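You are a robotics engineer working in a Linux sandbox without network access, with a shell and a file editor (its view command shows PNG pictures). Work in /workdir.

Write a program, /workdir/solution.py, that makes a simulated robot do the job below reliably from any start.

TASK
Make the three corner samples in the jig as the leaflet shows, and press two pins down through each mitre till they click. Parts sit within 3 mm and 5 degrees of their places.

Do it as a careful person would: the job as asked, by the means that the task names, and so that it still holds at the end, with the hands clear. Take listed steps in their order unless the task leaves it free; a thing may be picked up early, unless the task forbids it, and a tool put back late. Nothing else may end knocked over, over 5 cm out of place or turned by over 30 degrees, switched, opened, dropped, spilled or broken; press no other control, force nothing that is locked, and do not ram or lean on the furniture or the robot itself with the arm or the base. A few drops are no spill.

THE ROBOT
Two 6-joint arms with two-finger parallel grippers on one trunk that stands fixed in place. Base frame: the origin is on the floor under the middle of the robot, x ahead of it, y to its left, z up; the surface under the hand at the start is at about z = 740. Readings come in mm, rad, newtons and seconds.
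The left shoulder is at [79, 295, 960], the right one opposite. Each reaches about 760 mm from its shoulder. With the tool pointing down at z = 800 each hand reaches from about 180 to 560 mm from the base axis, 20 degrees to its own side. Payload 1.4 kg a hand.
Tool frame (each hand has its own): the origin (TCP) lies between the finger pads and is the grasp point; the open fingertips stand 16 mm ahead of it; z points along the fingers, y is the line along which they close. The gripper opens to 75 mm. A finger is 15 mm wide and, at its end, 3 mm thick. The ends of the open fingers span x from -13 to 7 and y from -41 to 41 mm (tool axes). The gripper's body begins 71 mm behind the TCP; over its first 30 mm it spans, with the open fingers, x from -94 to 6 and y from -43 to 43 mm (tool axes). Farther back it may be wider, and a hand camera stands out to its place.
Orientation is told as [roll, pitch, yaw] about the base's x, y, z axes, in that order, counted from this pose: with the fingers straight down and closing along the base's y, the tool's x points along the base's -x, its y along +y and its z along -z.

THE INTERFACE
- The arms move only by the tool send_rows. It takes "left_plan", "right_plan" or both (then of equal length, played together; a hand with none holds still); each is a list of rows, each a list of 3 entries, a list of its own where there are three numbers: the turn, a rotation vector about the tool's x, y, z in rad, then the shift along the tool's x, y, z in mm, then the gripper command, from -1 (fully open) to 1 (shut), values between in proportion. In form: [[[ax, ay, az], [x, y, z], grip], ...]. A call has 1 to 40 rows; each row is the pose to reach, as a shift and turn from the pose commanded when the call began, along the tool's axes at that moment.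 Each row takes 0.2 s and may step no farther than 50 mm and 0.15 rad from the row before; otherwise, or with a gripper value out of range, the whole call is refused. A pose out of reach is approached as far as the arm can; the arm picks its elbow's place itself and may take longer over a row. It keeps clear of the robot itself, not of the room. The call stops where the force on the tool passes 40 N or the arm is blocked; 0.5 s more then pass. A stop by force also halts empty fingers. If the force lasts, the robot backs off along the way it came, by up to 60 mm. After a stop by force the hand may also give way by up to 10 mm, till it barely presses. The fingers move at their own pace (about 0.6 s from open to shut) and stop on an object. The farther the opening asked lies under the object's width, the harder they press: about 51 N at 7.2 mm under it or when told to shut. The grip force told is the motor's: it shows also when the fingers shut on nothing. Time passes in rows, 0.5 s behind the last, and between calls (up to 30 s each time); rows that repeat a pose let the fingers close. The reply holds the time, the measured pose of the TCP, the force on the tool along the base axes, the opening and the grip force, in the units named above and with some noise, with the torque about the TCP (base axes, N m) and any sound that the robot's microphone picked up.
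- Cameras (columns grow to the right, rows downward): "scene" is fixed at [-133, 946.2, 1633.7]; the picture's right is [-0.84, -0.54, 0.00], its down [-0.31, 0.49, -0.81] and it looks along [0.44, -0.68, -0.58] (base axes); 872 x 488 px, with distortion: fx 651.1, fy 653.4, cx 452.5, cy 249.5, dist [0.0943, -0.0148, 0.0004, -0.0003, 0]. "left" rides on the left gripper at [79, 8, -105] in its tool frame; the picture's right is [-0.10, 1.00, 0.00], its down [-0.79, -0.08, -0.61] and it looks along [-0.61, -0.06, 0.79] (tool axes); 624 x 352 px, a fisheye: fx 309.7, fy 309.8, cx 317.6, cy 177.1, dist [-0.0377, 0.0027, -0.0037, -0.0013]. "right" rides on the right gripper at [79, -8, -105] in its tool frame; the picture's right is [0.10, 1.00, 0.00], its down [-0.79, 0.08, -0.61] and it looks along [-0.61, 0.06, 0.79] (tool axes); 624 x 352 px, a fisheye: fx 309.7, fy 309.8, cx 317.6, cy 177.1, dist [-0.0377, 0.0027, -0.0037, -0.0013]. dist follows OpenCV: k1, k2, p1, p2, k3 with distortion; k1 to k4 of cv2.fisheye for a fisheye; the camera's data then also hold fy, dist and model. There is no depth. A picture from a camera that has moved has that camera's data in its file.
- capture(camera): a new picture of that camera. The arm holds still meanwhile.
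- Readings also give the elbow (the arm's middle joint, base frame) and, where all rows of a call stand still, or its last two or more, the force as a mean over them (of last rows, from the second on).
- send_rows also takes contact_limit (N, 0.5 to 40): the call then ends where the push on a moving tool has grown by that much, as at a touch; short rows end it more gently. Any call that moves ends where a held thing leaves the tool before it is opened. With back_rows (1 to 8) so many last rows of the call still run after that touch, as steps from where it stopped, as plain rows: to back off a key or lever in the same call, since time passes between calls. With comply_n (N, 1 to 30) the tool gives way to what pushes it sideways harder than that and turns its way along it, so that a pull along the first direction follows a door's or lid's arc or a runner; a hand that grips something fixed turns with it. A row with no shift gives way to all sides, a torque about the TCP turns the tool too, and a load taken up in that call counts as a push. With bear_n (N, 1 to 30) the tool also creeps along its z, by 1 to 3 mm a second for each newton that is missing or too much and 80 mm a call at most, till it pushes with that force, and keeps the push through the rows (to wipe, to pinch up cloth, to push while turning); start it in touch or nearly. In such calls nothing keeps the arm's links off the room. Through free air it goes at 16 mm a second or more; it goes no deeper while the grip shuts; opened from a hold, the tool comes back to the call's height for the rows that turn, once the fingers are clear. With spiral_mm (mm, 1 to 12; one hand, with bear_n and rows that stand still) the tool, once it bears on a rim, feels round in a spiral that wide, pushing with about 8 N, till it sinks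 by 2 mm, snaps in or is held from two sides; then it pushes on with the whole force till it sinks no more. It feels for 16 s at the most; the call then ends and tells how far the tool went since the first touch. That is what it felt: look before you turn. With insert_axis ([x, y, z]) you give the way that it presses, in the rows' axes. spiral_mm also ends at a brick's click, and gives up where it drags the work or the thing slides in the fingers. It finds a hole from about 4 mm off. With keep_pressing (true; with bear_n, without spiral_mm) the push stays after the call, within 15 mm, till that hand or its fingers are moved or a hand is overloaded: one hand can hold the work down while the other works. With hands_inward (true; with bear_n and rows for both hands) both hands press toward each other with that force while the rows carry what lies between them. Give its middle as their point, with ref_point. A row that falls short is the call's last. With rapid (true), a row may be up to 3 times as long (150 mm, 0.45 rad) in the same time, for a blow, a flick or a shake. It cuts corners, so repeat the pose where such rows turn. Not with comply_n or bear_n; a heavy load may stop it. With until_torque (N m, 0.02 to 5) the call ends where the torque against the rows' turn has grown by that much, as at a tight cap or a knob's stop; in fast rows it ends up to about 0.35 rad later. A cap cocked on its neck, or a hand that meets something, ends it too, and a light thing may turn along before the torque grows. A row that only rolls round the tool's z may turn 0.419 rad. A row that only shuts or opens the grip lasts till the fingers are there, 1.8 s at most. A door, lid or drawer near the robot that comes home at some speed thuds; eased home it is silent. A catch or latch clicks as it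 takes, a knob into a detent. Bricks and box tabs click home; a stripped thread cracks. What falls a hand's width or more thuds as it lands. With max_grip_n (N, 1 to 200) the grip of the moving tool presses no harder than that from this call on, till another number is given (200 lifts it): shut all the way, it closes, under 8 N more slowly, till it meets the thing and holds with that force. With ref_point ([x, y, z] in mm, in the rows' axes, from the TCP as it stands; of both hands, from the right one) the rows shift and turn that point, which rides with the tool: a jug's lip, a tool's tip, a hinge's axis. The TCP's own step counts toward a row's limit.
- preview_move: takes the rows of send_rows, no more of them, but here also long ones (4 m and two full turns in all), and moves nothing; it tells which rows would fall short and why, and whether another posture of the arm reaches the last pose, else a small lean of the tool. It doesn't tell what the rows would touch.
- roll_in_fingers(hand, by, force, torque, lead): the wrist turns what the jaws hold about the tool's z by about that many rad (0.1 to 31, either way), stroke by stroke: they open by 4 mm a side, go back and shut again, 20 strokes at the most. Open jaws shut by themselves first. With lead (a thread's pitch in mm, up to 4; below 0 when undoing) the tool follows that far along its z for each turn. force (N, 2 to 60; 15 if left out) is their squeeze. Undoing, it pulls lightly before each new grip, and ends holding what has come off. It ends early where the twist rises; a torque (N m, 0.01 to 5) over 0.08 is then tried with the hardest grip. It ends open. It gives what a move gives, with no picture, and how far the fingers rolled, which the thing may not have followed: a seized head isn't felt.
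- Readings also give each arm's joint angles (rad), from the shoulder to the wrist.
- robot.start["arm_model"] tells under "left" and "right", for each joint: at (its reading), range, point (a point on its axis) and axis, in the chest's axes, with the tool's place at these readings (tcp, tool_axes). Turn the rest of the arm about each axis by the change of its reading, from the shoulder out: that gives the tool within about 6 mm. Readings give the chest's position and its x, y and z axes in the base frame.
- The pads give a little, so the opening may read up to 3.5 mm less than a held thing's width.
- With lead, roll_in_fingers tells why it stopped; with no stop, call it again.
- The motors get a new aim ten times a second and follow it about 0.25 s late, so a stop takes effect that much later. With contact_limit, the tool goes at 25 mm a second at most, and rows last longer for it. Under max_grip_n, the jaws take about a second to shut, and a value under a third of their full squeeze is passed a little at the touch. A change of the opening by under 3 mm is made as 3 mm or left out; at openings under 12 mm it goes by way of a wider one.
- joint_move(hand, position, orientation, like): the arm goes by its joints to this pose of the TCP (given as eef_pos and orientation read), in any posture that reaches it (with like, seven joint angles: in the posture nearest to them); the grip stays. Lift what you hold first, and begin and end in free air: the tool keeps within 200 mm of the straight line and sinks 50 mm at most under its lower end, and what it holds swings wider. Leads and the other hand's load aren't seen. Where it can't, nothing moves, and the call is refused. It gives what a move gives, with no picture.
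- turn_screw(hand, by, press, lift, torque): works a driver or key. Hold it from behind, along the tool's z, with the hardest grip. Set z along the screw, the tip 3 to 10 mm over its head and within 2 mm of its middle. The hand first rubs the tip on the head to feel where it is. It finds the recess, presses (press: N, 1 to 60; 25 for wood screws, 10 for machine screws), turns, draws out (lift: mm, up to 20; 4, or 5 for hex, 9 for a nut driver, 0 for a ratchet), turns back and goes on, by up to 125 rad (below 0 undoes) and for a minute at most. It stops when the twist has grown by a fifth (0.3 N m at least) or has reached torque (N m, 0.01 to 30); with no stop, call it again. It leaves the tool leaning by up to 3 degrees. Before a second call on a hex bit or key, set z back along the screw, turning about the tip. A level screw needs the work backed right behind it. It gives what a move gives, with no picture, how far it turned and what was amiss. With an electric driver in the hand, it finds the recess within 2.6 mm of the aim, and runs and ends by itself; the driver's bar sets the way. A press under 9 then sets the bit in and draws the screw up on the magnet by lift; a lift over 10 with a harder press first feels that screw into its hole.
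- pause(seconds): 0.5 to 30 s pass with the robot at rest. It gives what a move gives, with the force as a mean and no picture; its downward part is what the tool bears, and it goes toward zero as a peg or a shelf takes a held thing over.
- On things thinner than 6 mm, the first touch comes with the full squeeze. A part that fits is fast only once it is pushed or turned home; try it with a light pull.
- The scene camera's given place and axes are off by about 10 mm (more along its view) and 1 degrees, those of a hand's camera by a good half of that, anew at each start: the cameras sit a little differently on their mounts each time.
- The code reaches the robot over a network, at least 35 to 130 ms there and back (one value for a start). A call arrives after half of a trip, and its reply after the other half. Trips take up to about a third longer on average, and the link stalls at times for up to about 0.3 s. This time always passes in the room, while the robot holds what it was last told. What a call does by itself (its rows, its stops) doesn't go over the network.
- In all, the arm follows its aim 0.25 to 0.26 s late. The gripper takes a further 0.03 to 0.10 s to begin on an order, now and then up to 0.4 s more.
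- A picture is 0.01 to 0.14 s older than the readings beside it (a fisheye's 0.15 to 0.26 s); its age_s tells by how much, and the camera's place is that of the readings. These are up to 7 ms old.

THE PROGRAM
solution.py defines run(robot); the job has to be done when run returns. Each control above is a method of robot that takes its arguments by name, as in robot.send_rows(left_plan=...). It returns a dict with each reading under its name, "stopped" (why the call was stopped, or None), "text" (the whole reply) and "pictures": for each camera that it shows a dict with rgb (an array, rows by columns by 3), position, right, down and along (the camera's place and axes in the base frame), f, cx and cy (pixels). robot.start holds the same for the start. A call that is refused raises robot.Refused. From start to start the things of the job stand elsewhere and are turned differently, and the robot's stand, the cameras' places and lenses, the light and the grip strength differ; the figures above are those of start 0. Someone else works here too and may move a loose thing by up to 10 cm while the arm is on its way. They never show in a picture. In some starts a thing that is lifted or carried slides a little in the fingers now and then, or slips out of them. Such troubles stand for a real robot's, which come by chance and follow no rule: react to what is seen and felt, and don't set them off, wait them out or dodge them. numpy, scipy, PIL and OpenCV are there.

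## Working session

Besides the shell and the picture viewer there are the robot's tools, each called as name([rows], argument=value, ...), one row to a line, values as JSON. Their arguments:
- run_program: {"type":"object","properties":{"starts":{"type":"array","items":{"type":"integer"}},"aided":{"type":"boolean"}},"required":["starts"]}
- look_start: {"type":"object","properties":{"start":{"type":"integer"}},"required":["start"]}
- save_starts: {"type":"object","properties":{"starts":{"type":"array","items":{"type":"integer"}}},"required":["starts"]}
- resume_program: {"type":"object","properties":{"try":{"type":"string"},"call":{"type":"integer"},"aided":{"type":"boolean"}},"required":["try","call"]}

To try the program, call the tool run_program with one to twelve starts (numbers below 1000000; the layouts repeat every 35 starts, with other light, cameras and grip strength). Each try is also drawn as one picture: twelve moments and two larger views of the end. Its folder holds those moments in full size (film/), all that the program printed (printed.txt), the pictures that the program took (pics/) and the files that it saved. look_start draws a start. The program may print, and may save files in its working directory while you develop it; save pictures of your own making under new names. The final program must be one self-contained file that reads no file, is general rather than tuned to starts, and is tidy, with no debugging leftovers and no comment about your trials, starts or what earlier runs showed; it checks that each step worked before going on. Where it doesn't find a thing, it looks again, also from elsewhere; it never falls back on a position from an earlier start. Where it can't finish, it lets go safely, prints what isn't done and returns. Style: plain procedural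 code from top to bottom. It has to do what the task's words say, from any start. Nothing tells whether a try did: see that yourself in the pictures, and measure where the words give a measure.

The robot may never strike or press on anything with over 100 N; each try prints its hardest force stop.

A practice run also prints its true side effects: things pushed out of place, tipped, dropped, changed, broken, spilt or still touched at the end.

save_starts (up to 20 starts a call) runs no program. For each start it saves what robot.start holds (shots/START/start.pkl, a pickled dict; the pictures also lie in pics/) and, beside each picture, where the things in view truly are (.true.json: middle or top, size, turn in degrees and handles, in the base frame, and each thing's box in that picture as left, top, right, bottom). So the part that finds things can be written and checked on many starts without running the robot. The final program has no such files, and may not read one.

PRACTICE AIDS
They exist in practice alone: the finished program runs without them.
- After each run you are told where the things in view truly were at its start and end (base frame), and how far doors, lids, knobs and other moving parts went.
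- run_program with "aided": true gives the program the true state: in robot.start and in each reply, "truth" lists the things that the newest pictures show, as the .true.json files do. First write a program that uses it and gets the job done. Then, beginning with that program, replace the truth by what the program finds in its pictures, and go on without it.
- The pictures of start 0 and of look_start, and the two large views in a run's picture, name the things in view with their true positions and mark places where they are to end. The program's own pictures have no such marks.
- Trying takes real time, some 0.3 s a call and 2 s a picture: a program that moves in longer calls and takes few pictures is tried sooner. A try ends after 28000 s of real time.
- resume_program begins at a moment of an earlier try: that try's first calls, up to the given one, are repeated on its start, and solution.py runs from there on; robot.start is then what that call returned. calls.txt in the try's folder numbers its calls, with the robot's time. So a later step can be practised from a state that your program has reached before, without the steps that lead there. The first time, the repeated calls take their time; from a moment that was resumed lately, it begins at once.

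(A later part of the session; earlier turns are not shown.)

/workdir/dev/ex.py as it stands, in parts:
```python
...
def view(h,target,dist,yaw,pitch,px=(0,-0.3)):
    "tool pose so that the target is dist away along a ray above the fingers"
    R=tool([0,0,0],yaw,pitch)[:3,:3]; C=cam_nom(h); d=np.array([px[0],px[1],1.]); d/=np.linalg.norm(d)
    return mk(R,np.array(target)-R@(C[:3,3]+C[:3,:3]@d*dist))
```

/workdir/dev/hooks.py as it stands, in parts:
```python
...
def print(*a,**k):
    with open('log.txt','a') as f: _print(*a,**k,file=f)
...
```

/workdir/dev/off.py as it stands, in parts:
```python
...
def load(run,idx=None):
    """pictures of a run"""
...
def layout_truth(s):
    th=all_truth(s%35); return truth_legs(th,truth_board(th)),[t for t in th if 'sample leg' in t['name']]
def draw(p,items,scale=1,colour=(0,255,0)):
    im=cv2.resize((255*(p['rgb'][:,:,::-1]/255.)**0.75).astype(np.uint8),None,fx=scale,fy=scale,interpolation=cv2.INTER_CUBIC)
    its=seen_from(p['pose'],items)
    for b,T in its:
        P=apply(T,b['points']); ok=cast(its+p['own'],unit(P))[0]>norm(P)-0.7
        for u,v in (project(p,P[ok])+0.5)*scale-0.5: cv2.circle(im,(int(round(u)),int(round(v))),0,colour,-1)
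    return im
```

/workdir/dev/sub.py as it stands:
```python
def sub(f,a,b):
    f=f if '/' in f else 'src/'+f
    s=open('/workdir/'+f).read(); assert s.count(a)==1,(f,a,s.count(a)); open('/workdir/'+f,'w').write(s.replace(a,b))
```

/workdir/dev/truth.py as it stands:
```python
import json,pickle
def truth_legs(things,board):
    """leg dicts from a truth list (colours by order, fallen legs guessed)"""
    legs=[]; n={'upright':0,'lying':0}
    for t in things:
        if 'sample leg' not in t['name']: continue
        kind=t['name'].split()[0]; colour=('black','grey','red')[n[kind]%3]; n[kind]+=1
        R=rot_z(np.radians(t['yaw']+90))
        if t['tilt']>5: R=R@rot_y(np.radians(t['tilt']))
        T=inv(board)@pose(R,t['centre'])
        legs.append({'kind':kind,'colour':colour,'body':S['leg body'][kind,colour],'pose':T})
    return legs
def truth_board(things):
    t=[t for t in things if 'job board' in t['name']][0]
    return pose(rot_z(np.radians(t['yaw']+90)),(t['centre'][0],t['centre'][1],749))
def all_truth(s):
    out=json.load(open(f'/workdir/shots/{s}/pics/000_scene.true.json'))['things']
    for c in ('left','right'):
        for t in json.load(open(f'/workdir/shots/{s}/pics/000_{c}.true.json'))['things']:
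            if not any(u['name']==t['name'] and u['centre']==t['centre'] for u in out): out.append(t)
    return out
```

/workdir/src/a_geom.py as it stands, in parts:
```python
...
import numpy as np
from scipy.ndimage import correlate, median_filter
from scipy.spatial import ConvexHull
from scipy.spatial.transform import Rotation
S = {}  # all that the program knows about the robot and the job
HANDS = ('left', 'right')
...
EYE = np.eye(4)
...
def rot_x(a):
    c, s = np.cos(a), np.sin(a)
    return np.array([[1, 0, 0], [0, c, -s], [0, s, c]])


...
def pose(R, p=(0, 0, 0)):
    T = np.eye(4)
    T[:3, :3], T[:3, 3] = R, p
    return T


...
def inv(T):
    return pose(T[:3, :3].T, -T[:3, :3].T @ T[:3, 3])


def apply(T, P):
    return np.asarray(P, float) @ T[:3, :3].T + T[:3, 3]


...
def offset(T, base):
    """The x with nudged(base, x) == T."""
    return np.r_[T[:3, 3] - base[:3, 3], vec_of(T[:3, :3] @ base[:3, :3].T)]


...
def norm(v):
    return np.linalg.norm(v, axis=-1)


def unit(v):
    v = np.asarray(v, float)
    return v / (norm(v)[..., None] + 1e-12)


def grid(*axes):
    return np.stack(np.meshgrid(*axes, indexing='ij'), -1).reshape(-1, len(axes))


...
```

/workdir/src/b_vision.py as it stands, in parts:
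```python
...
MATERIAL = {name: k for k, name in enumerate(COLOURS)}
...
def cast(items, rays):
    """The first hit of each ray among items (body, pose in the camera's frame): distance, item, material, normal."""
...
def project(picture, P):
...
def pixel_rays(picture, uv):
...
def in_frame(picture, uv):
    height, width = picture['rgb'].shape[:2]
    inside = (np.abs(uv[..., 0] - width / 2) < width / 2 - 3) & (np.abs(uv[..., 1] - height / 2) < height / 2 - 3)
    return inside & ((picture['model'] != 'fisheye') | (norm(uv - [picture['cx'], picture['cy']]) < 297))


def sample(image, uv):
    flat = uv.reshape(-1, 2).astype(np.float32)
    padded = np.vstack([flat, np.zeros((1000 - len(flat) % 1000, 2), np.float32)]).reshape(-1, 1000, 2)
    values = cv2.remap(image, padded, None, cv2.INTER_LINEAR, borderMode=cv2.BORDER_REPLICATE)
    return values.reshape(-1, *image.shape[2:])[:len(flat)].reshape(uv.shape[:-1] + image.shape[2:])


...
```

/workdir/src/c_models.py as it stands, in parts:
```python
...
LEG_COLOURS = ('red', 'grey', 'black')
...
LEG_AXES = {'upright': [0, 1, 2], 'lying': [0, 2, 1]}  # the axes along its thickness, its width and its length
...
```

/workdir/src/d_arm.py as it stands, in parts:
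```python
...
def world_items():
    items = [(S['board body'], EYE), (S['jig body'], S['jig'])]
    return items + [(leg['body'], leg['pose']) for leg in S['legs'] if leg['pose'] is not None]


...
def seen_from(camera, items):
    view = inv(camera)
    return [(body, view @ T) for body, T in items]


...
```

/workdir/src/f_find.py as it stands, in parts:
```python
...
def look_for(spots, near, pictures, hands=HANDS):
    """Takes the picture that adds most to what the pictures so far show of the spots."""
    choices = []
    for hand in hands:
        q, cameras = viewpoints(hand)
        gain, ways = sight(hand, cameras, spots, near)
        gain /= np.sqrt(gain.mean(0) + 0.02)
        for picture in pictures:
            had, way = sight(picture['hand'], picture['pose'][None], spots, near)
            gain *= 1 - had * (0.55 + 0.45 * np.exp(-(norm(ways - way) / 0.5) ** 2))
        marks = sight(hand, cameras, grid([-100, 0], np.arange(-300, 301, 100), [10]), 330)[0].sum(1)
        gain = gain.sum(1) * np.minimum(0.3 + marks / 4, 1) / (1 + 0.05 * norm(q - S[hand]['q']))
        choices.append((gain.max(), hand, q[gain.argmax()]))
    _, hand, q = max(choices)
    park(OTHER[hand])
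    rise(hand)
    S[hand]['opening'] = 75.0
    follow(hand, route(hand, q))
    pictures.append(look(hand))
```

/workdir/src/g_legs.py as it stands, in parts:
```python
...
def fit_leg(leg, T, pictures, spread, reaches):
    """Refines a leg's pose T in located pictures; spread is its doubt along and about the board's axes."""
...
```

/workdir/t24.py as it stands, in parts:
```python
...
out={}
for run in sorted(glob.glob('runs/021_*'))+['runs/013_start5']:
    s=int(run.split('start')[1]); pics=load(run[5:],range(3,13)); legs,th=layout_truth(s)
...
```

View /workdir/v/a.png

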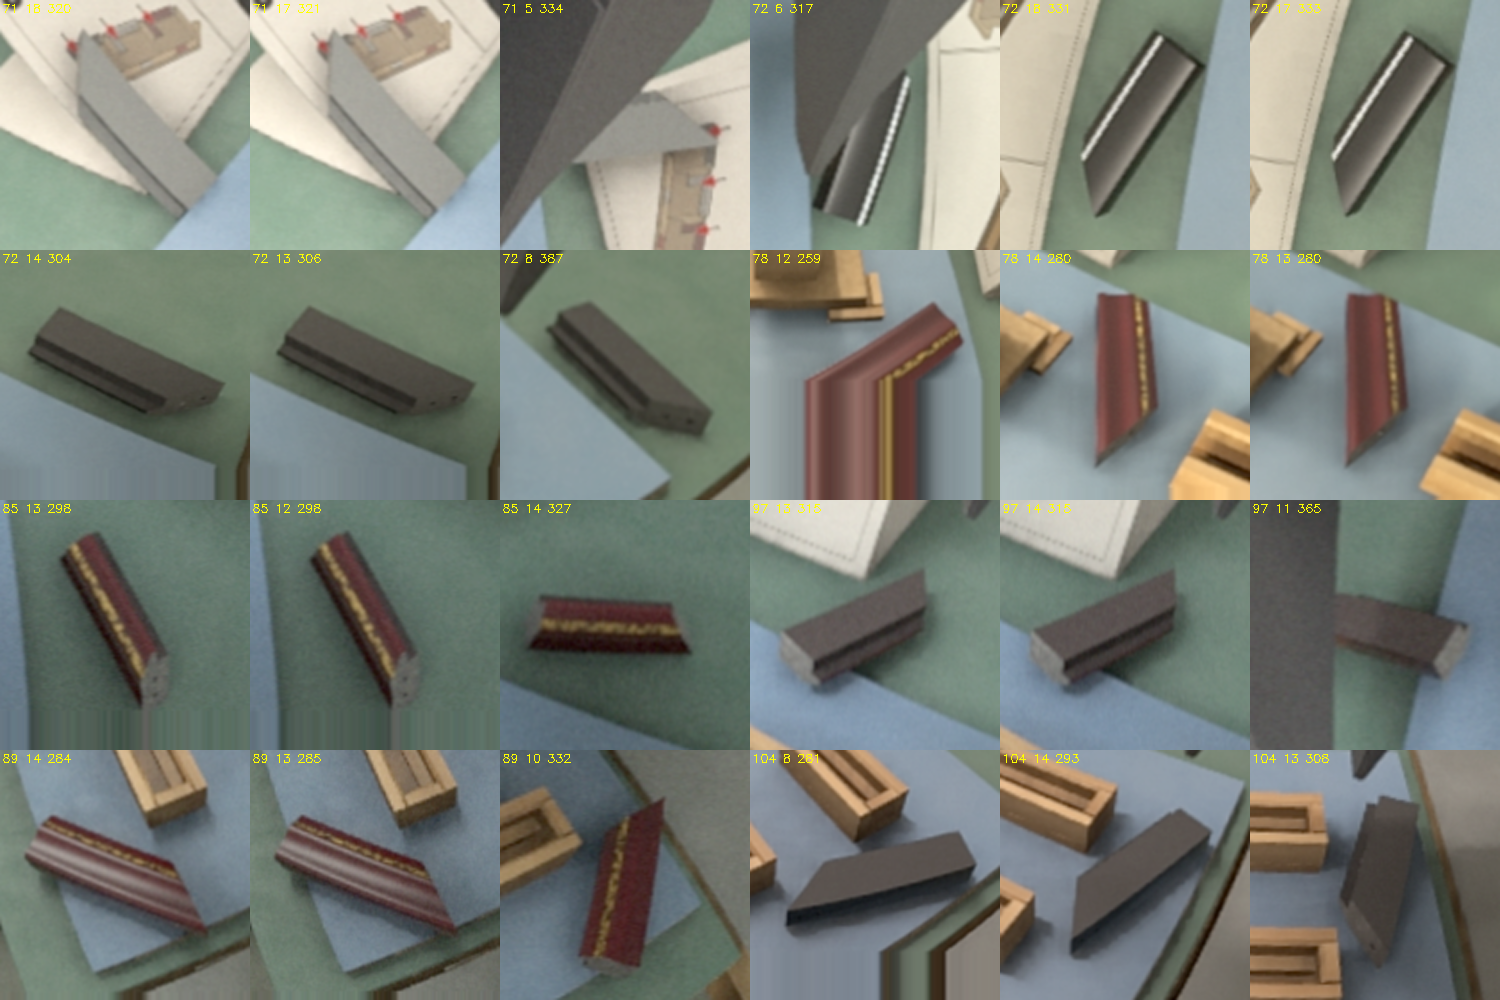

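```bash
cd /workdir && python - <<'E'
exec(open('dev/sub.py').read())
sub('f_find.py',"            gain *= 1 - had * (0.55 + 0.45 * np.exp(-(norm(ways - way) / 0.5) ** 2))\n","            gain *= (1 - 0.55 * had) * (1 - np.minimum(2.5 * had, 0.9) * np.exp(-(norm(ways - way) / 0.4) ** 2))\n")
sub('a_geom.py',"from scipy.ndimage import correlate, median_filter\n","from scipy.ndimage import correlate, gaussian_filter, map_coordinates, median_filter\nfrom scipy.optimize import linear_sum_assignment\n")
E
cat >> src/f_find.py <<'E'


# ---------------------------------------------------------------- finding the legs

# A shade is a pixel's lightness, redness and blueness, as logarithms counted from the board's blue: middle and spread.
SHADES = {'blue': ((-0.1, 0, 0), (0.5, 0.04, 0.035)), 'green': ((-0.3, -0.03, -0.27), (0.5, 0.05, 0.045)),
          'wood': ((-0.3, 0.41, -0.49), (0.7, 0.07, 0.08)), 'black': ((-1.15, 0.17, -0.15), (0.45, 0.06, 0.06)),
          'grey': ((-0.3, 0.15, -0.14), (0.45, 0.05, 0.05)), 'red': ((-1.0, 0.65, -0.1), (0.5, 0.22, 0.1)),
          'cut': ((-0.25, 0.2, -0.2), (0.35, 0.04, 0.04)), 'unknown': ((0.1, 0.18, -0.19), (0.9, 0.08, 0.08))}
VOXEL = 5.0
VOLUME_LOW, VOLUME_SHAPE = np.array([-220.0, -480.0, -12.0]), (99, 205, 24)
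LEG_SPOTS = np.array([(v, w, a) for v in (-6.5, 0, 6.5) for w in (-10, -3, 5, 12.5) for a in np.arange(-47, 50, 8.5)
                      if a < w + 33 and (w > -9 or v == 0)])  # inside an upright leg


def likeness(shades, name):
    middle, spread = SHADES[name]
    return (1 + (((shades - middle) / spread) ** 2).sum(-1) / 6) ** -4


def weigh_pixels(picture):
    """Adds maps to a located picture: its shades, how like the known scene they are, and how far off that scene is."""
    uv = grid(np.arange(0, 352, 2.0), np.arange(0, 624, 2.0))[:, ::-1]
    distance, _, material, _ = cast(seen_from(picture['pose'], world_items()) + picture['own'], pixel_rays(picture, uv))
    distance = np.where(in_frame(picture, uv), np.minimum(distance, 2000), 0).reshape(176, 312).astype(np.float32)
    material = material.reshape(176, 312)
    logs = np.log(picture['soft'][::2, ::2] + 8)
    if (material == MATERIAL['blue']).sum() > 500:
        S[picture['hand']]['blue'] = np.median(logs[material == MATERIAL['blue']], 0)
    shades = (logs - S[picture['hand']]['blue']) @ np.array([[1 / 3, 1, 0], [1 / 3, -1, -1], [1 / 3, 0, 1]])
    stray = np.select([np.isin(material, [MATERIAL['blue'], MATERIAL['wood']]), material == MATERIAL['green']], [0.0, 0.3], 1.0)
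    stray = cv2.dilate(stray, np.ones((3, 3))) * np.maximum(likeness(shades, 'unknown'), likeness(shades, 'black'))
    reddish = cv2.dilate(np.isin(material, [MATERIAL['red'], MATERIAL['red patch']]) * 1.0, np.ones((3, 3)))
    scene = sum(likeness(shades, name) for name in ('blue', 'green', 'wood')) + stray + reddish * likeness(shades, 'red')
    picture.update(shades=shades, scene=scene + 0.005, depth=cv2.erode(distance, np.ones((3, 3))))


def evidence(picture, names):
    """From -1 to 1 for each pixel: whether it shows one of these materials rather than the known scene."""
    like = np.max([likeness(picture['shades'], name) for name in names], 0)
    return ((like - picture['scene']) / (like + picture['scene'] + 0.01)).astype(np.float32)


def leg_volume(pictures):
    """For each voxel over the table: up to 1 where all views show a leg, below 0 where any shows the bare scene."""
    centres = VOLUME_LOW + VOXEL * grid(*map(np.arange, VOLUME_SHAPE))
    votes, voters = np.zeros(len(centres)), np.full(len(centres), 0.8)
    for picture in pictures:
        P = apply(inv(picture['pose']), centres)
        uv = project(picture, P)
        vote, depth = sample(np.dstack([evidence(picture, LEG_COLOURS + ('cut',)), picture['depth']]), uv / 2).T
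        vote *= in_frame(picture, uv) * (norm(P) < depth + 8) * np.minimum(350 / norm(P), 1) ** 2
        votes, voters = votes + np.where(vote < 0, 2 * vote, vote), voters + np.abs(vote)
    volume = votes / voters
    for body in (S['board body'], S['jig body']):
        for low, high in zip(body['low'], body['high']):
            volume[((centres > low + 1) & (centres < high - 1)).all(1)] = -1
    return volume.reshape(VOLUME_SHAPE), centres


def leg_shapes(pictures, count):
    """The poses at which an upright leg's shape fills most of the voted voxels, one after the other, and how full."""
    (volume, centres), random = leg_volume(pictures), np.random.default_rng(0)
    for _ in range(count):
        R = Rotation.random(3000, random_state=random).as_matrix()
        p = centres[gaussian_filter(volume, 1.6).argmax()] + R[:, :, 2] * random.uniform(-30, 30, (3000, 1))
        for spread in np.geomspace(1, 0.08, 12):
            spots = (LEG_SPOTS @ R.transpose(0, 2, 1) + p[:, None] - VOLUME_LOW) / VOXEL
            full = map_coordinates(volume, np.moveaxis(spots, -1, 0), order=1, cval=-1).mean(1)
            parents = np.repeat(np.argsort(-full)[:30], 20)
            steps = random.normal(size=(600, 6)) * [4, 4, 8, 0.12, 0.12, 0.5] * spread * (np.arange(600) % 20 > 0)[:, None]
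            R, p = R[parents], p[parents]
            R, p = R @ Rotation.from_rotvec(steps[:, 3:]).as_matrix(), p + np.einsum('nij,nj->ni', R, steps[:, :3])
        volume.ravel()[(np.abs((centres - p[0]) @ R[0]) < [15, 20, 56]).all(1)] = -0.5
        yield pose(R[0], p[0]), full.max()
E
cat > t25.py <<'E'
exec(open('dev/off.py').read())
for run in sys.argv[1:]:
    run=glob.glob('runs/'+run)[0]; s=int(run.split('start')[1]); pics=load(run[5:],range(3,13)); legs,th=layout_truth(s)
    t=time.time()
    for h in HANDS: S[h]={}
    for p in pics: weigh_pixels(p)
    out=[]; t1=time.time()
    for T,full in leg_shapes(pics,8):
        d=[norm(l['pose'][:3,3]-T[:3,3]) for l in legs]; k=np.argmin(d); l=legs[k]
        out.append('%.2f:%.0f/%.0f'%(full,d[k],np.degrees(np.arccos(abs(T[:3,2]@l['pose'][:3,LEG_AXES[l['kind']][2]]))))+('*' if th[k]['tilt'] else '') if d[k]<30 else '%.2f:%s'%(full,T[:3,3].round()))
    print(s,len(legs),*out,'%.1f %.1f'%(t1-t,time.time()-t1))
E
python t25.py 021_start{71,72,77,78,83,85} & python t25.py 021_start{89,91,95,97,101,104}; wait
```

```text
71 6 0.65:10/82* 0.82:2/1 0.77:4/1 0.52:[232. 143.   4.] 0.62:4/3 0.68:4/1 0.21:[223. 132.  26.] 0.03:[ -98. -276.   59.] 1.5 2.7
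72 6 0.62:7/5 0.59:4/5 0.51:5/3 0.66:2/0 0.51:12/6* 0.49:15/1* 0.16:[221. 351.  85.] 0.08:[ 164. -364.   26.] 1.5 2.6
77 6 0.77:3/1 0.73:2/2 0.78:10/1 0.66:4/5 0.73:2/1 0.49:9/5 0.31:[-113. -225.   58.] 0.13:[-130. -303.   51.] 1.5 2.6
78 6 0.80:3/2 0.64:8/2 0.74:1/2 0.64:15/0* 0.62:6/2 0.30:10/9 0.26:[ -47. -373.   46.] -0.09:[ 205. -252.   96.] 1.4 2.6
83 6 0.79:4/1 0.64:1/3 0.73:5/3 0.72:3/0 0.52:8/5* 0.00:[  87. -112.   26.] 0.00:[88. 46. 31.] -0.03:[100. -30.  31.] 1.4 2.6
85 6 0.77:4/2 0.70:1/1 0.53:9/1 0.22:10/9 0.08:[ 262. -215.   17.] 0.05:[208. 342.  88.] 0.15:12/14 0.00:[251. 397.  66.] 1.4 2.6
89 6 0.78:2/1 0.54:8/0 0.62:2/2 0.68:5/1 0.54:3/1 0.42:10/2* 0.11:[ 256. -183.   46.] 0.08:[-137. -131.   43.] 1.5 2.6
91 6 0.79:6/6 0.65:5/0 0.68:3/0 0.68:3/0 0.54:6/2* 0.50:[-18. 330.  56.] 0.05:[-130. -462.   -5.] 0.05:[ -55. -103.   57.] 1.6 2.7
95 6 0.77:2/1 0.68:3/0 0.67:13/5 0.65:3/3 0.34:[ 250. -281.   51.] 0.55:6/5 0.28:[ 263. -337.   56.] 0.28:[ 238. -288.   13.] 1.5 2.7
97 6 0.53:10/2 0.62:2/1 0.54:4/10* 0.64:3/5 0.57:8/5 0.43:[  42. -428.   69.] 0.35:7/1 -0.11:[  22. -417.   42.] 1.6 2.7
101 6 0.76:1/1 0.59:6/5 0.62:13/8* 0.47:3/1 0.23:14/5* 0.21:19/1* 0.14:[  18. -413.   74.] -0.03:[-130.  487.   38.] 1.5 2.6
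104 6 0.80:3/0 0.69:5/1 0.61:18/1* 0.68:1/1 0.50:2/1 0.26:[198. 102.   6.] 0.20:[ 259. -160.    3.] 0.07:[  46. -422.   43.] 1.3 2.6
```

```bash
cd /workdir && cat > t26.py <<'E'
exec(open('dev/off.py').read())
ims=[]
for run in sys.argv[1:]:
    run=glob.glob('runs/'+run)[0]; s=int(run.split('start')[1]); pics=load(run[5:],range(3,13)); legs,th=layout_truth(s)
    for h in HANDS: S[h]={}
    for p in pics: weigh_pixels(p)
    V,_=leg_volume(pics); m=np.clip(gaussian_filter(V,0.8).max(2),-0.2,1)
    im=cv2.resize(cv2.applyColorMap(((m+0.2)*212).astype(np.uint8),cv2.COLORMAP_JET),None,fx=3.5,fy=3.5,interpolation=0)
    for l in legs: cv2.circle(im,tuple((((l['pose'][:2,3]-VOLUME_LOW[:2])/5+0.5)*3.5).astype(int)[::-1].tolist()),3,(255,255,255),-1)
    im=np.ascontiguousarray(im[::-1,::-1]); cv2.putText(im,str(s),(3,14),0,0.5,(255,255,255)); ims.append(im)
cv2.imwrite('v/a.png',np.vstack([np.hstack(ims[i:i+2]) for i in range(0,len(ims),2)]))
E
python t26.py 021_start{83,85,91,95,104,101}
```

```text
(no output)
```

View /workdir/v/a.png

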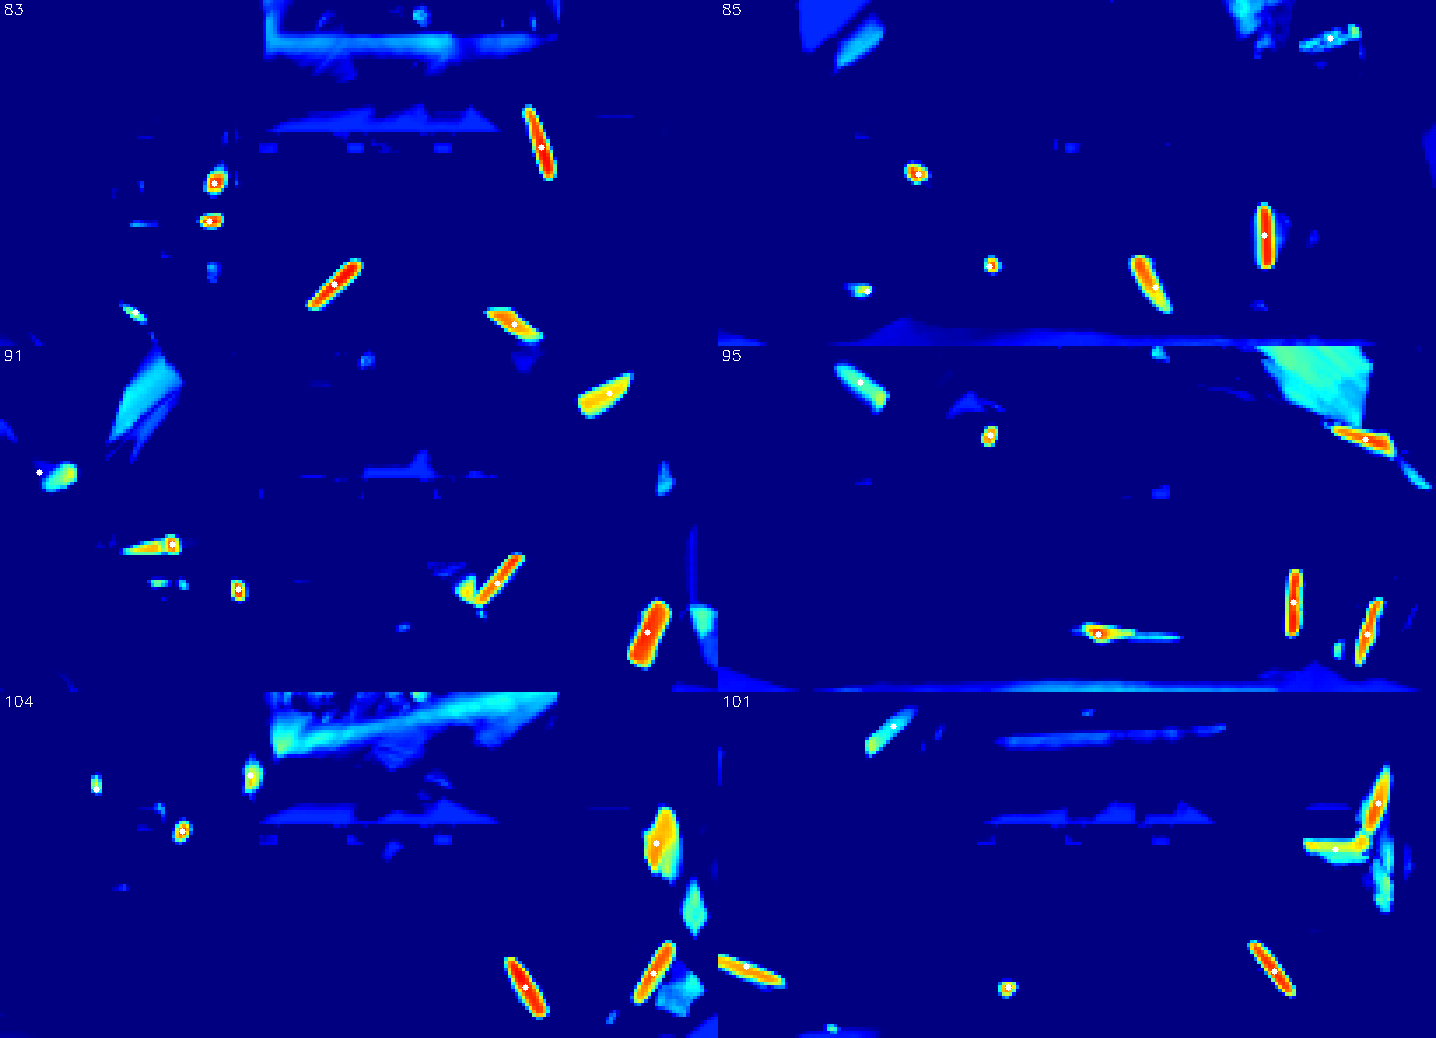

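```bash
cd /workdir && python - <<'E'
exec(open('dev/sub.py').read())
sub('f_find.py',"""    stray = cv2.dilate(stray, np.ones((3, 3))) * np.maximum(likeness(shades, 'unknown'), likeness(shades, 'black'))
    reddish = cv2.dilate(np.isin(material, [MATERIAL['red'], MATERIAL['red patch']]) * 1.0, np.ones((3, 3)))
    scene = sum(likeness(shades, name) for name in ('blue', 'green', 'wood')) + stray + reddish * likeness(shades, 'red')
""","""    shares = {'blue': 1 + 0 * stray, 'green': 1 + 0 * stray, 'wood': material == MATERIAL['wood'], 'unknown': stray, 'black': stray,
              'red': np.isin(material, [MATERIAL['red'], MATERIAL['red patch']])}
    scene = sum(cv2.dilate(share * 1.0, np.ones((3, 3))) * likeness(shades, name) for name, share in shares.items())
""")
sub('f_find.py',"'blue': ((-0.1, 0, 0), (0.5, 0.04, 0.035)), 'green': ((-0.3, -0.03, -0.27), (0.5, 0.05, 0.045))","'blue': ((-0.1, 0, 0), (0.35, 0.04, 0.035)), 'green': ((-0.25, -0.03, -0.27), (0.35, 0.05, 0.045))")
sub('f_find.py',"    volume = votes / voters\n","    volume = np.maximum(votes / voters, -0.4)\n")
sub('f_find.py',"        p = centres[gaussian_filter(volume, 1.6).argmax()] +","        p = centres[(gaussian_filter(volume, 1.3) - 0.7 * gaussian_filter(volume, 4)).argmax()] +")
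sub('f_find.py',"""        yield pose(R[0], p[0]), full.max()
""","""        yield pose(R[0], p[0]), full.max()


def cover(body, T, pictures):
    \"\"\"How well the pixels that a leg at T would cover bear it out, summed over the pictures.\"\"\"
    total = 0.0
    for picture in pictures:
        item = seen_from(picture['pose'], [(body, T)])
        outline = project(picture, apply(item[0][1], body['frame'])) / 2
        low, high = np.clip([outline.min(0), outline.max(0) + 1], 0, (312, 176)).astype(int)
        u, v = grid(*map(np.arange, low, high)).T
        distance, _, material, _ = cast(item, pixel_rays(picture, 2 * np.c_[u, v]))
        part = {key: picture[key][v, u] for key in ('shades', 'scene')}
        for name in SHADES:
            shown = (material == MATERIAL[name]) & (distance < picture['depth'][v, u] + 8)
            total += evidence(part, [name])[shown] @ np.minimum(distance[shown], 350) ** 2 * (2 / picture['f']) ** 2 / 2000
    return total


def best_views(T, pictures, count):
    \"\"\"The pictures that show most of a leg at T, and the shades that they show there.\"\"\"
    shown = []
    for picture in pictures:
        P = apply(inv(picture['pose']) @ T, LEG_SPOTS)
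        uv = project(picture, P)
        visible = in_frame(picture, uv) & (norm(P) < sample(picture['depth'], uv / 2) + 8)
        if visible.mean() > 0.3:
            shown.append((visible.sum() / norm(P).mean(), picture, sample(picture['shades'].astype(np.float32), uv / 2)[visible]))
    shown = sorted(shown, key=lambda view: -view[0])[:count]
    return [view[1] for view in shown], np.vstack([np.zeros((1, 3))] + [view[2] for view in shown])


def leg_readings(T, pictures):
    \"\"\"What a leg's shape at T may be: how like each colour it is, and each kind's fits, turned every way, the best first.\"\"\"
    pictures, shades = best_views(T, pictures, 5)
    colours = {colour: np.log(likeness(shades, colour) + 0.01).mean() for colour in LEG_COLOURS}
    fits = {}
    for kind, turn in (('upright', np.eye(3)), ('lying', rot_x(np.pi / 2))):
        leg = {'body': S['leg body'][kind, max(colours, key=colours.get)]}
        fits[kind] = [fit_leg(leg, T @ pose(np.diag(flip) @ turn), pictures, (5, 5, 5, 0.1, 0.1, 0.1), (10, 5, 3))
                      for flip in ((1, 1, 1), (-1, -1, 1), (1, -1, -1), (-1, 1, -1))]
        for fit in fits[kind]:
            fit['cover'] = cover(leg['body'], fit['pose'], pictures) / max(len(pictures), 1)
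    return colours, fits, len(pictures)
""")
E
cat > t27.py <<'E'
exec(open('dev/off.py').read())
for run in sys.argv[1:]:
    run=glob.glob('runs/'+run)[0]; s=int(run.split('start')[1]); pics=load(run[5:],range(3,13)); legs,th=layout_truth(s)
    for h in HANDS: S[h]={}
    for p in pics: weigh_pixels(p)
    for T,full in leg_shapes(pics,8):
        d=[norm(l['pose'][:3,3]-T[:3,3]) for l in legs]; k=np.argmin(d); l=legs[k]; t=time.time()
        colours,fits,n=leg_readings(T,pics); all_=[(f,kind) for kind in fits for f in fits[kind]]
        f,kind=max(all_,key=lambda a:a[0]['score']+a[0]['cover']); e=offset(f['pose'],l['pose'])
        print(s,'%.2f'%full,n,max(colours,key=colours.get)[:3],'%.1f'%np.diff(sorted(colours.values()))[-1],' '.join('%d/%d'%(100*f['score'],100*f['cover']) for f,_ in all_),'|',
            (kind[0]+l['kind'][0]+('*' if th[k]['tilt'] else '')+' %.1f %.0f'%(norm(e[:3]),np.degrees(norm(e[3:])))) if d[k]<30 else T[:3,3].round(),'%.0fs'%(time.time()-t))
E
python t27.py 021_start{71,72,77} > tmp/o1 & python t27.py 021_start{83,85,104} > tmp/o2; wait; cat tmp/o1 tmp/o2
```

```text
71 0.81 5 red 3.1 20/54 33/67 43/74 17/52 37/67 16/55 22/51 46/75 | ll 1.1 1 1s
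71 0.80 5 bla 1.4 48/63 12/45 19/39 40/56 19/40 54/63 36/56 24/44 | ll 0.7 2 1s
71 0.70 5 red 1.2 21/38 19/37 16/32 20/33 20/37 18/37 24/33 19/33 | uu 18.1 180 1s
71 0.68 5 gre 1.9 43/31 22/19 23/18 36/27 21/20 44/30 41/26 22/16 | ll 0.6 1 1s
71 0.17 4 bla 0.3 6/-2 4/-6 4/-4 4/-6 4/-6 6/-2 4/-8 5/-5 | [ -88. -277.   76.] 1s
71 0.61 5 gre 1.2 20/9 13/7 15/11 21/12 15/8 21/14 23/9 12/8 | lu* 12.8 91 1s
71 0.28 5 bla 1.3 50/6 16/-7 13/-3 28/-2 13/-7 38/6 32/-2 14/-4 | uu 0.6 1 1s
71 0.49 5 gre 1.2 9/-4 6/-11 6/-13 6/-6 7/-11 9/-3 6/-6 7/-13 | [219. 133.   5.] 1s
72 0.60 5 gre 1.0 38/23 17/15 13/10 17/18 16/13 31/24 32/19 14/1 | ul 1.1 178 1s
72 0.67 4 red 0.8 36/54 20/40 18/42 16/34 20/41 30/53 19/37 20/42 | uu 0.9 3 1s
72 0.58 5 bla 0.0 17/26 30/25 29/21 35/30 31/24 19/26 34/29 30/21 | uu 1.2 9 1s
72 0.67 4 red 3.0 60/35 35/25 37/24 50/32 35/25 58/35 54/33 35/24 | ul 1.2 180 1s
72 0.47 5 red 1.0 9/0 11/0 9/-2 8/1 10/0 9/1 11/0 9/-1 | [246. -83.  53.] 1s
72 0.42 5 bla 1.3 35/5 26/-1 13/-1 22/2 17/-2 27/5 17/4 24/-2 | uu* 2.2 12 1s
72 0.36 5 bla 1.2 30/5 27/1 29/0 20/6 34/0 27/7 29/5 24/1 | ul* 7.7 158 1s
72 0.38 5 red 0.9 6/0 7/6 5/6 8/0 6/6 6/1 8/0 5/6 | [256.  80.  62.] 1s
77 0.77 5 gre 2.3 37/48 23/36 18/29 38/48 18/39 42/53 35/44 31/29 | ll 1.1 3 1s
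77 0.76 5 red 3.5 43/39 21/30 26/32 44/44 21/30 39/40 50/44 25/32 | ll 0.6 1 1s
77 0.73 5 bla 1.5 44/46 61/55 46/50 31/46 62/55 35/46 36/47 47/51 | ll 1.4 1 1s
77 0.63 4 bla 0.2 18/20 21/15 23/15 15/15 23/15 18/19 14/15 18/13 | lu 7.4 151 1s
77 0.69 5 red 0.2 18/10 10/10 14/0 18/14 17/7 17/10 16/15 8/0 | uu 13.5 5 1s
77 0.58 4 bla 1.3 48/33 24/17 27/23 31/20 27/17 44/33 32/20 23/23 | uu 0.6 0 1s
77 0.32 5 red 2.0 6/-13 7/-13 6/-15 8/-18 8/-13 7/-13 8/-19 6/-15 | [-107. -219.   66.] 1s
77 0.29 5 bla 1.0 30/28 29/26 23/33 23/25 32/32 28/26 22/25 24/32 | [141. -81.  50.] 1s
83 0.80 5 red 3.6 36/61 16/31 16/43 30/53 16/31 37/61 30/53 16/44 | ll 1.6 2 1s
83 0.74 5 gre 1.7 45/52 23/38 19/37 44/49 27/36 48/53 40/48 18/38 | ll 1.3 2 1s
83 0.74 5 red 0.2 24/41 21/43 19/36 36/52 21/43 25/41 34/51 17/33 | uu 0.7 1 1s
83 0.64 5 bla 0.2 40/37 19/25 18/29 21/25 18/26 34/36 24/26 19/26 | uu 0.3 0 1s
83 0.33 5 bla 0.9 17/4 15/4 19/0 17/3 17/2 21/5 16/2 12/1 | ll* 6.2 158 1s
83 0.50 5 red 1.5 9/-3 13/-3 9/-4 8/-3 11/-3 11/-3 9/-4 8/-4 | [ 228. -222.   56.] 1s
83 0.46 5 red 1.1 5/2 4/0 6/0 5/0 4/1 4/3 5/0 5/0 | [224. -43.  65.] 1s
83 0.37 5 red 0.6 5/-2 7/-3 6/-3 6/-2 7/-5 6/-2 4/-3 6/-2 | [223. -63.  41.] 1s
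85 0.79 5 bla 1.4 52/74 22/58 20/56 45/66 22/60 52/74 42/66 24/52 | ul 1.9 177 1s
85 0.75 5 red 2.4 39/42 19/26 14/28 28/29 14/26 36/42 29/29 17/30 | uu 1.4 2 1s
85 0.53 5 gre 1.5 15/21 16/17 15/17 14/12 14/16 14/23 13/13 17/19 | ll 3.5 47 1s
85 0.40 5 bla 0.5 38/12 14/-1 13/4 21/3 9/-2 35/12 25/3 13/5 | uu 0.8 1 1s
85 0.09 5 red 0.7 7/-9 8/-5 6/-10 6/-9 7/-5 7/-8 6/-11 6/-10 | [263.  -1.  59.] 1s
85 0.41 5 red 1.2 23/22 23/13 19/12 18/8 21/13 32/20 13/8 21/12 | ll* 1.3 1 1s
85 0.27 5 red 0.9 8/0 12/-4 11/-2 10/-1 10/-4 10/-1 8/0 11/-2 | [ 250. -150.   45.] 1s
85 0.16 5 gre 0.2 7/-15 4/-15 5/-15 7/-13 4/-14 7/-11 7/-14 5/-17 | [ 256. -224.   30.] 1s
104 0.80 5 red 2.6 45/59 19/45 14/38 37/58 17/46 44/59 39/58 17/38 | ul 1.8 178 1s
104 0.66 5 red 0.3 16/30 13/29 13/24 19/30 14/28 17/32 18/28 11/25 | lu 20.6 91 1s
104 0.69 4 gre 1.0 22/44 35/43 39/46 21/40 36/43 23/44 22/39 38/46 | ul 7.2 177 1s
104 0.60 5 bla 0.6 14/21 25/20 20/21 19/22 24/20 16/23 11/19 22/21 | ul* 18.5 130 1s
104 0.40 5 gre 0.6 22/6 31/6 28/6 21/4 25/5 24/6 21/4 28/6 | uu 18.7 180 1s
104 0.04 5 bla 0.4 41/-5 30/-16 26/-12 19/-21 31/-16 31/-7 26/-16 30/-12 | uu 0.7 2 1s
104 0.11 4 red 0.9 11/-6 12/-2 16/-4 13/-8 13/-2 12/-7 13/-9 10/-6 | [ 257. -196.   67.] 1s
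104 0.17 5 gre 0.5 7/-2 6/-5 6/-7 9/0 8/-4 7/0 7/1 6/-8 | [  22. -421.   48.] 1s
```

```bash
cd /workdir && cat >> dev/off.py <<'E'
def run_truth(run):
    th=pickle.load(open(f'/workdir/runs/{run}/truth.pkl','rb')); return truth_legs(th,truth_board(th)),[t for t in th if 'sample leg' in t['name']]
E
cat > t28.py <<'E'
exec(open('dev/off.py').read())
ims=[]
for a in sys.argv[1:]:
    run,k=a.split(':'); run=glob.glob('runs/'+run)[0][5:]; pics=load(run,range(3,13)); legs,th=run_truth(run); l=legs[int(k)]
    for h in HANDS: S[h]={}
    for p in pics: weigh_pixels(p)
    T=l['pose']@(EYE if l['kind']=='upright' else pose(rot_x(-np.pi/2)))
    row=[]
    for p in best_views(T,pics,4)[0]:
        Q=apply(inv(p['pose']),T[:3,3]); uv=project(p,Q); h=int(310*70/norm(Q))
        im=draw(p,[(l['body'],l['pose'])],2); e=cv2.applyColorMap(((evidence(p,LEG_COLOURS+('cut',))+1)*127).astype(np.uint8),cv2.COLORMAP_JET)
        row+=[cv2.resize(cv2.getRectSubPix(im,(4*h,4*h),tuple(uv*2))[::-1,::-1],(185,185),interpolation=cv2.INTER_AREA),cv2.resize(cv2.getRectSubPix(e,(h,h),tuple(uv/2))[::-1,::-1],(185,185))]
    row+=[row[0]*0]*(8-len(row)); ims.append(np.hstack(row)); sh=best_views(T,pics,4)[1]; print(a,l['kind'],l['colour'],np.percentile(sh,[16,50,84],axis=0).T.ravel())
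cv2.imwrite('v/a.png',np.vstack(ims))
E
python t28.py 021_start77:2 021_start77:4 021_start104:0 021_start104:2 021_start104:4 021_start71:4
```

```text
021_start77:2 upright grey [-0.92 -0.68 -0.41  0.14  0.17  0.19 -0.21 -0.19 -0.16]
021_start77:4 upright red [-1.49 -1.24 -0.38  0.18  0.28  0.32 -0.23 -0.21 -0.18]
021_start104:0 upright black [-1.76 -1.38 -0.32  0.06  0.16  0.23 -0.27 -0.2  -0.11]
021_start104:2 upright grey [-0.59 -0.48 -0.24  0.15  0.17  0.23 -0.19 -0.18 -0.16]
021_start104:4 upright red [-1.7  -1.56 -0.6   0.2   0.27  0.39 -0.2  -0.14 -0.08]
021_start71:4 upright red [-1.61 -1.33 -1.    0.24  0.35  0.54 -0.2  -0.13  0.02]
```

View /workdir/v/a.png

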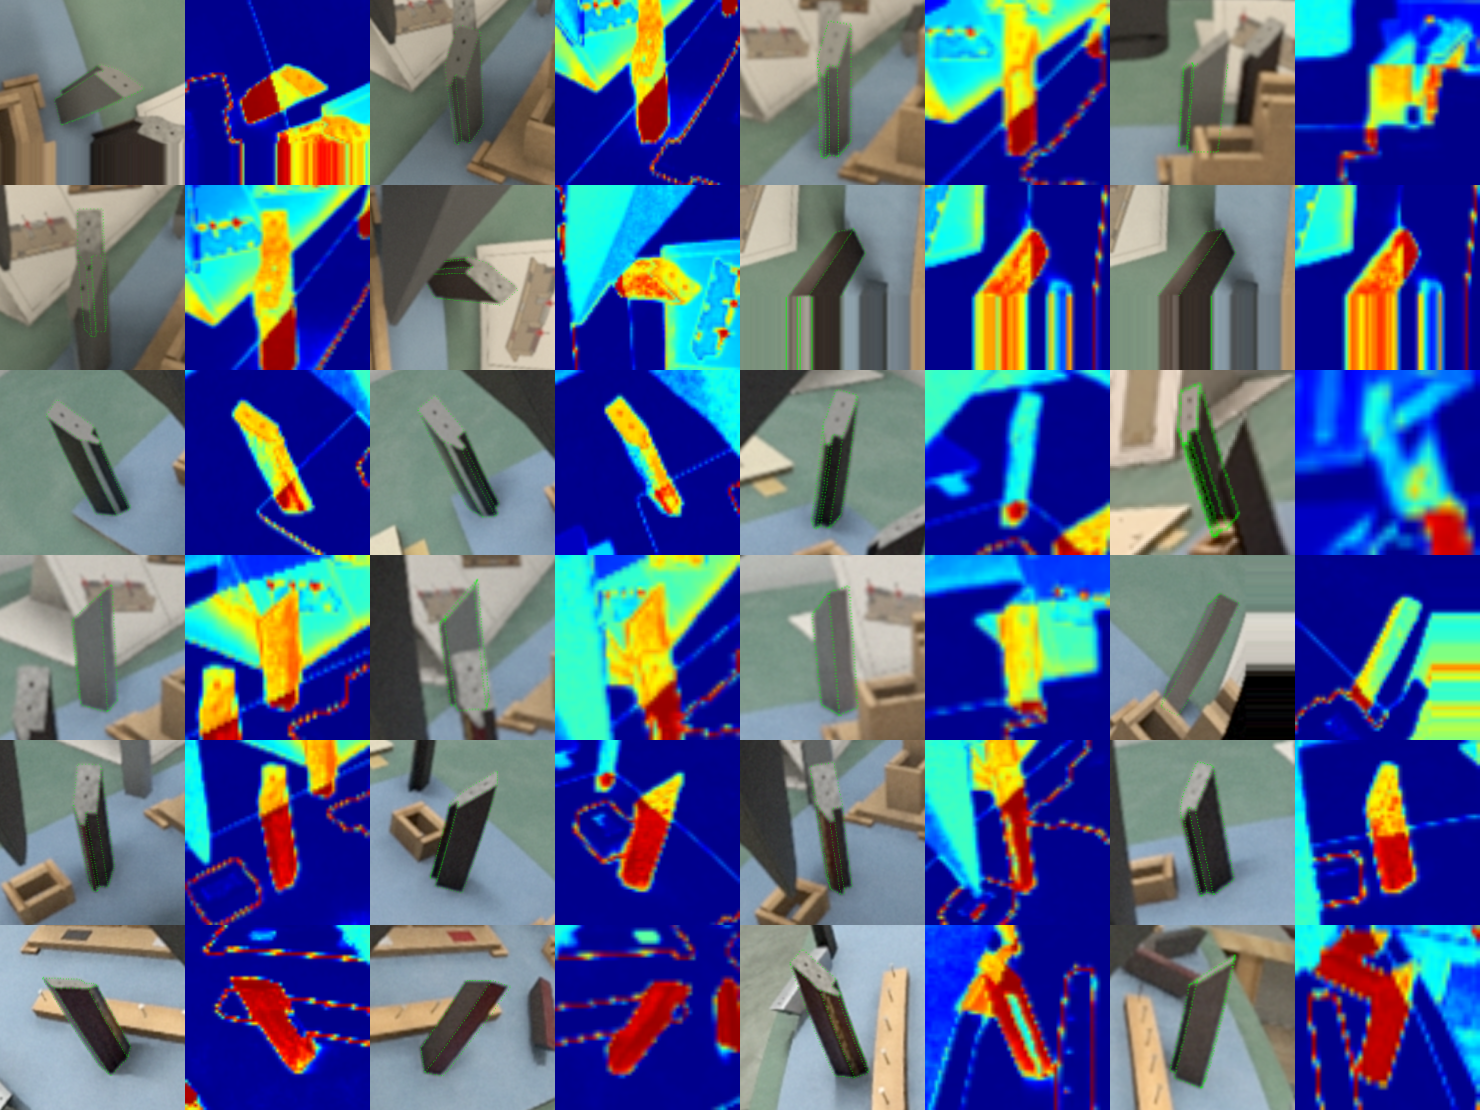

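```bash
cd /workdir && cat > t29.py <<'E'
exec(open('dev/off.py').read())
rows=[]
for run in sorted(glob.glob('runs/021_*')):
    run=run[5:]; pics=load(run,range(3,19)); legs,th=run_truth(run)
    for h in HANDS: S[h]={}
    for p in pics: weigh_pixels(p)
    line=run[9:]
    for l,t in zip(legs,th):
        if t['tilt']: continue
        acc={}
        for p in pics:
            item=seen_from(p['pose'],[(l['body'],l['pose'])]+[(o['body'],o['pose']) for o in legs if o is not l])
            o=project(p,apply(item[0][1],l['body']['frame']))/2; low,high=np.clip([o.min(0),o.max(0)+1],0,(312,176)).astype(int)
            if (high-low).min()<3 or norm(item[0][1][:3,3])>420: continue
            u,v=grid(*map(np.arange,low,high)).T; d,who,m,n=cast(item,pixel_rays(p,2*np.c_[u,v])); ok=(who==0)&(d<p['depth'][v,u]+8)
            ok=cv2.erode(ok.reshape(high-low).astype(np.uint8),np.ones((3,3),np.uint8)).ravel()>0
            n=(n@item[0][1][:3,:3])[:,LEG_AXES[l['kind']]]
            face=np.select([np.abs(n[:,2])>0.5,n[:,0]>0.9,n[:,1]>0.9,n[:,0]<-0.9,n[:,1]<-0.9],['cut','back','outer','front','inner'],'slope')
            for f in set(face[ok]): acc.setdefault(f,[]).append(p['shades'][v,u][ok&(face==f)])
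        for f,x in acc.items():
            x=np.vstack(x)
            if len(x)>25: rows.append((l['colour'],l['kind'],str(f),run[9:],np.median(x,0)))
pickle.dump(rows,open('tmp/rows.pkl','wb'))
for c in LEG_COLOURS:
    for k in LEG_AXES:
        for f in ('back','outer','front','slope','inner','cut'):
            x=np.array([r[4] for r in rows if r[:3]==(c,k,f)])
            if len(x): print(c,k[0],f,len(x),np.percentile(x,[0,50,100],axis=0).T.ravel())
E
python t29.py
```

```text
red u back 11 [-1.7  -1.28 -0.93  0.22  0.28  0.31 -0.21 -0.18 -0.13]
red u outer 9 [-1.53 -1.35 -0.84  0.17  0.64  0.73 -0.22 -0.01  0.04]
red u front 6 [-1.61 -1.34 -1.13  0.39  0.48  0.58 -0.17 -0.02  0.02]
red u slope 8 [-1.49 -1.28 -0.87  0.25  0.5   0.66 -0.37 -0.21 -0.08]
red u inner 9 [-1.68 -1.45 -1.23  0.27  0.32  0.63 -0.21 -0.13 -0.07]
red u cut 10 [-0.29 -0.04  0.01  0.18  0.2   0.21 -0.23 -0.2  -0.19]
red l back 5 [-1.98 -1.75 -1.2   0.27  0.3   0.33 -0.18 -0.16 -0.15]
red l outer 7 [-0.9  -0.73 -0.54  0.55  0.66  0.78 -0.14 -0.13 -0.12]
red l front 5 [-1.5  -1.19 -0.89  0.36  0.38  0.58 -0.06 -0.03  0.  ]
red l cut 3 [-1.31 -0.81 -0.7   0.18  0.18  0.22 -0.27 -0.18 -0.15]
grey u back 10 [-1.02 -0.68 -0.53  0.1   0.15  0.17 -0.19 -0.17 -0.13]
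grey u outer 10 [-0.7  -0.51 -0.38  0.05  0.16  0.21 -0.22 -0.13 -0.03]
grey u front 6 [-0.94 -0.49 -0.37 -0.    0.08  0.21 -0.19 -0.07 -0.01]
grey u slope 7 [-0.68 -0.52 -0.44 -0.01  0.07  0.2  -0.17 -0.05 -0.02]
grey u inner 8 [-1.37 -0.92 -0.49  0.12  0.15  0.19 -0.2  -0.17 -0.13]
grey u cut 9 [-0.23 -0.05  0.06  0.18  0.18  0.2  -0.21 -0.2  -0.19]
grey l back 10 [-1.31 -0.61 -0.12  0.11  0.14  0.19 -0.2  -0.16 -0.11]
grey l outer 12 [-0.23  0.06  0.24  0.14  0.16  0.17 -0.14 -0.12 -0.11]
grey l front 12 [-0.9  -0.59 -0.22  0.03  0.09  0.14 -0.11 -0.07 -0.02]
grey l cut 7 [-0.86 -0.72 -0.51  0.11  0.17  0.18 -0.2  -0.16 -0.13]
black u back 7 [-1.59 -1.21 -0.86  0.16  0.19  0.25 -0.23 -0.18 -0.14]
black u outer 7 [-1.65 -1.45 -0.75 -0.02  0.05  0.13 -0.19 -0.05 -0.  ]
black u front 8 [-1.81 -1.34 -0.68 -0.02  0.07  0.2  -0.25 -0.18 -0.03]
black u slope 7 [-1.07 -0.86 -0.66  0.03  0.08  0.19 -0.23 -0.15 -0.07]
black u inner 7 [-1.83 -1.54 -1.08  0.14  0.15  0.2  -0.2  -0.15 -0.11]
black u cut 9 [-0.21 -0.02  0.09  0.18  0.19  0.22 -0.22 -0.2  -0.18]
black l back 8 [-1.68 -1.53 -1.02  0.14  0.17  0.2  -0.18 -0.16 -0.13]
black l outer 8 [-1.38 -1.01 -0.75  0.17  0.18  0.19 -0.19 -0.16 -0.14]
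black l front 4 [-1.72 -1.52 -1.41  0.1   0.13  0.19 -0.16 -0.12 -0.06]
black l cut 2 [-0.58 -0.58 -0.57  0.18  0.18  0.18 -0.19 -0.18 -0.17]
```

```bash
cd /workdir && cat > t30.py <<'E'
exec(open('dev/off.py').read())
# unrolled front faces of legs from close pictures of run 013
pics=load('013_start5'); ims={}
for p in pics:
    d=p['d']; cands=[(k,c,inv(p['pose'])@T) for k,c,T in d['legs'] if T is not None]
    if d['holds']: cands.append((*d['holds'],inv(d['mount'])@d['grasp']))
    for k,c,T in cands:
        n=T[:3,:3]@-np.eye(3)[0]; f=-n@unit(T[:3,3])
        if f<0.45 or norm(T[:3,3])>260: continue
        u=np.arange(-2,32,0.2); v=np.interp(u,[0,20.6,23.8,29.8],[17.9,17.5,15.4,11]); a=np.arange(-45,45,0.4)
        P=np.stack(np.broadcast_arrays(9-v[:,None],15-u[:,None],a[None]),-1)[...,LEG_AXES[k]]
        Q=apply(T,P); uv=project(p,Q); vis=cast(seen_from(p['pose'],world_items())+p['own'][:5],unit(Q[::10,::10].reshape(-1,3)))[0]>norm(Q[::10,::10].reshape(-1,3))
        if in_frame(p,uv).mean()<0.6 or vis.mean()<0.5: continue
        im=(255*(sample(p['soft'],uv)[...,::-1]/255)**0.65).astype(np.uint8).copy()
        for x in (0,10,20,25,30): cv2.line(im,(0,(x+2)*5),(8,(x+2)*5),(0,255,0))
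        cv2.putText(im,'%d %s %.1f'%(p['n'],k[0],f),(12,10),0,0.4,(0,255,255)); ims.setdefault(c,[]).append((norm(T[:3,3])/f,p['n'],im))
rows=[[x[2] for x in sorted(v,key=lambda x:x[:2])[:6]] for v in ims.values()]
cv2.imwrite('v/a.png',np.vstack([np.hstack(r+[r[0]*0]*(6-len(r))) for r in rows]))
E
python t30.py
```

```text
(no output)
```

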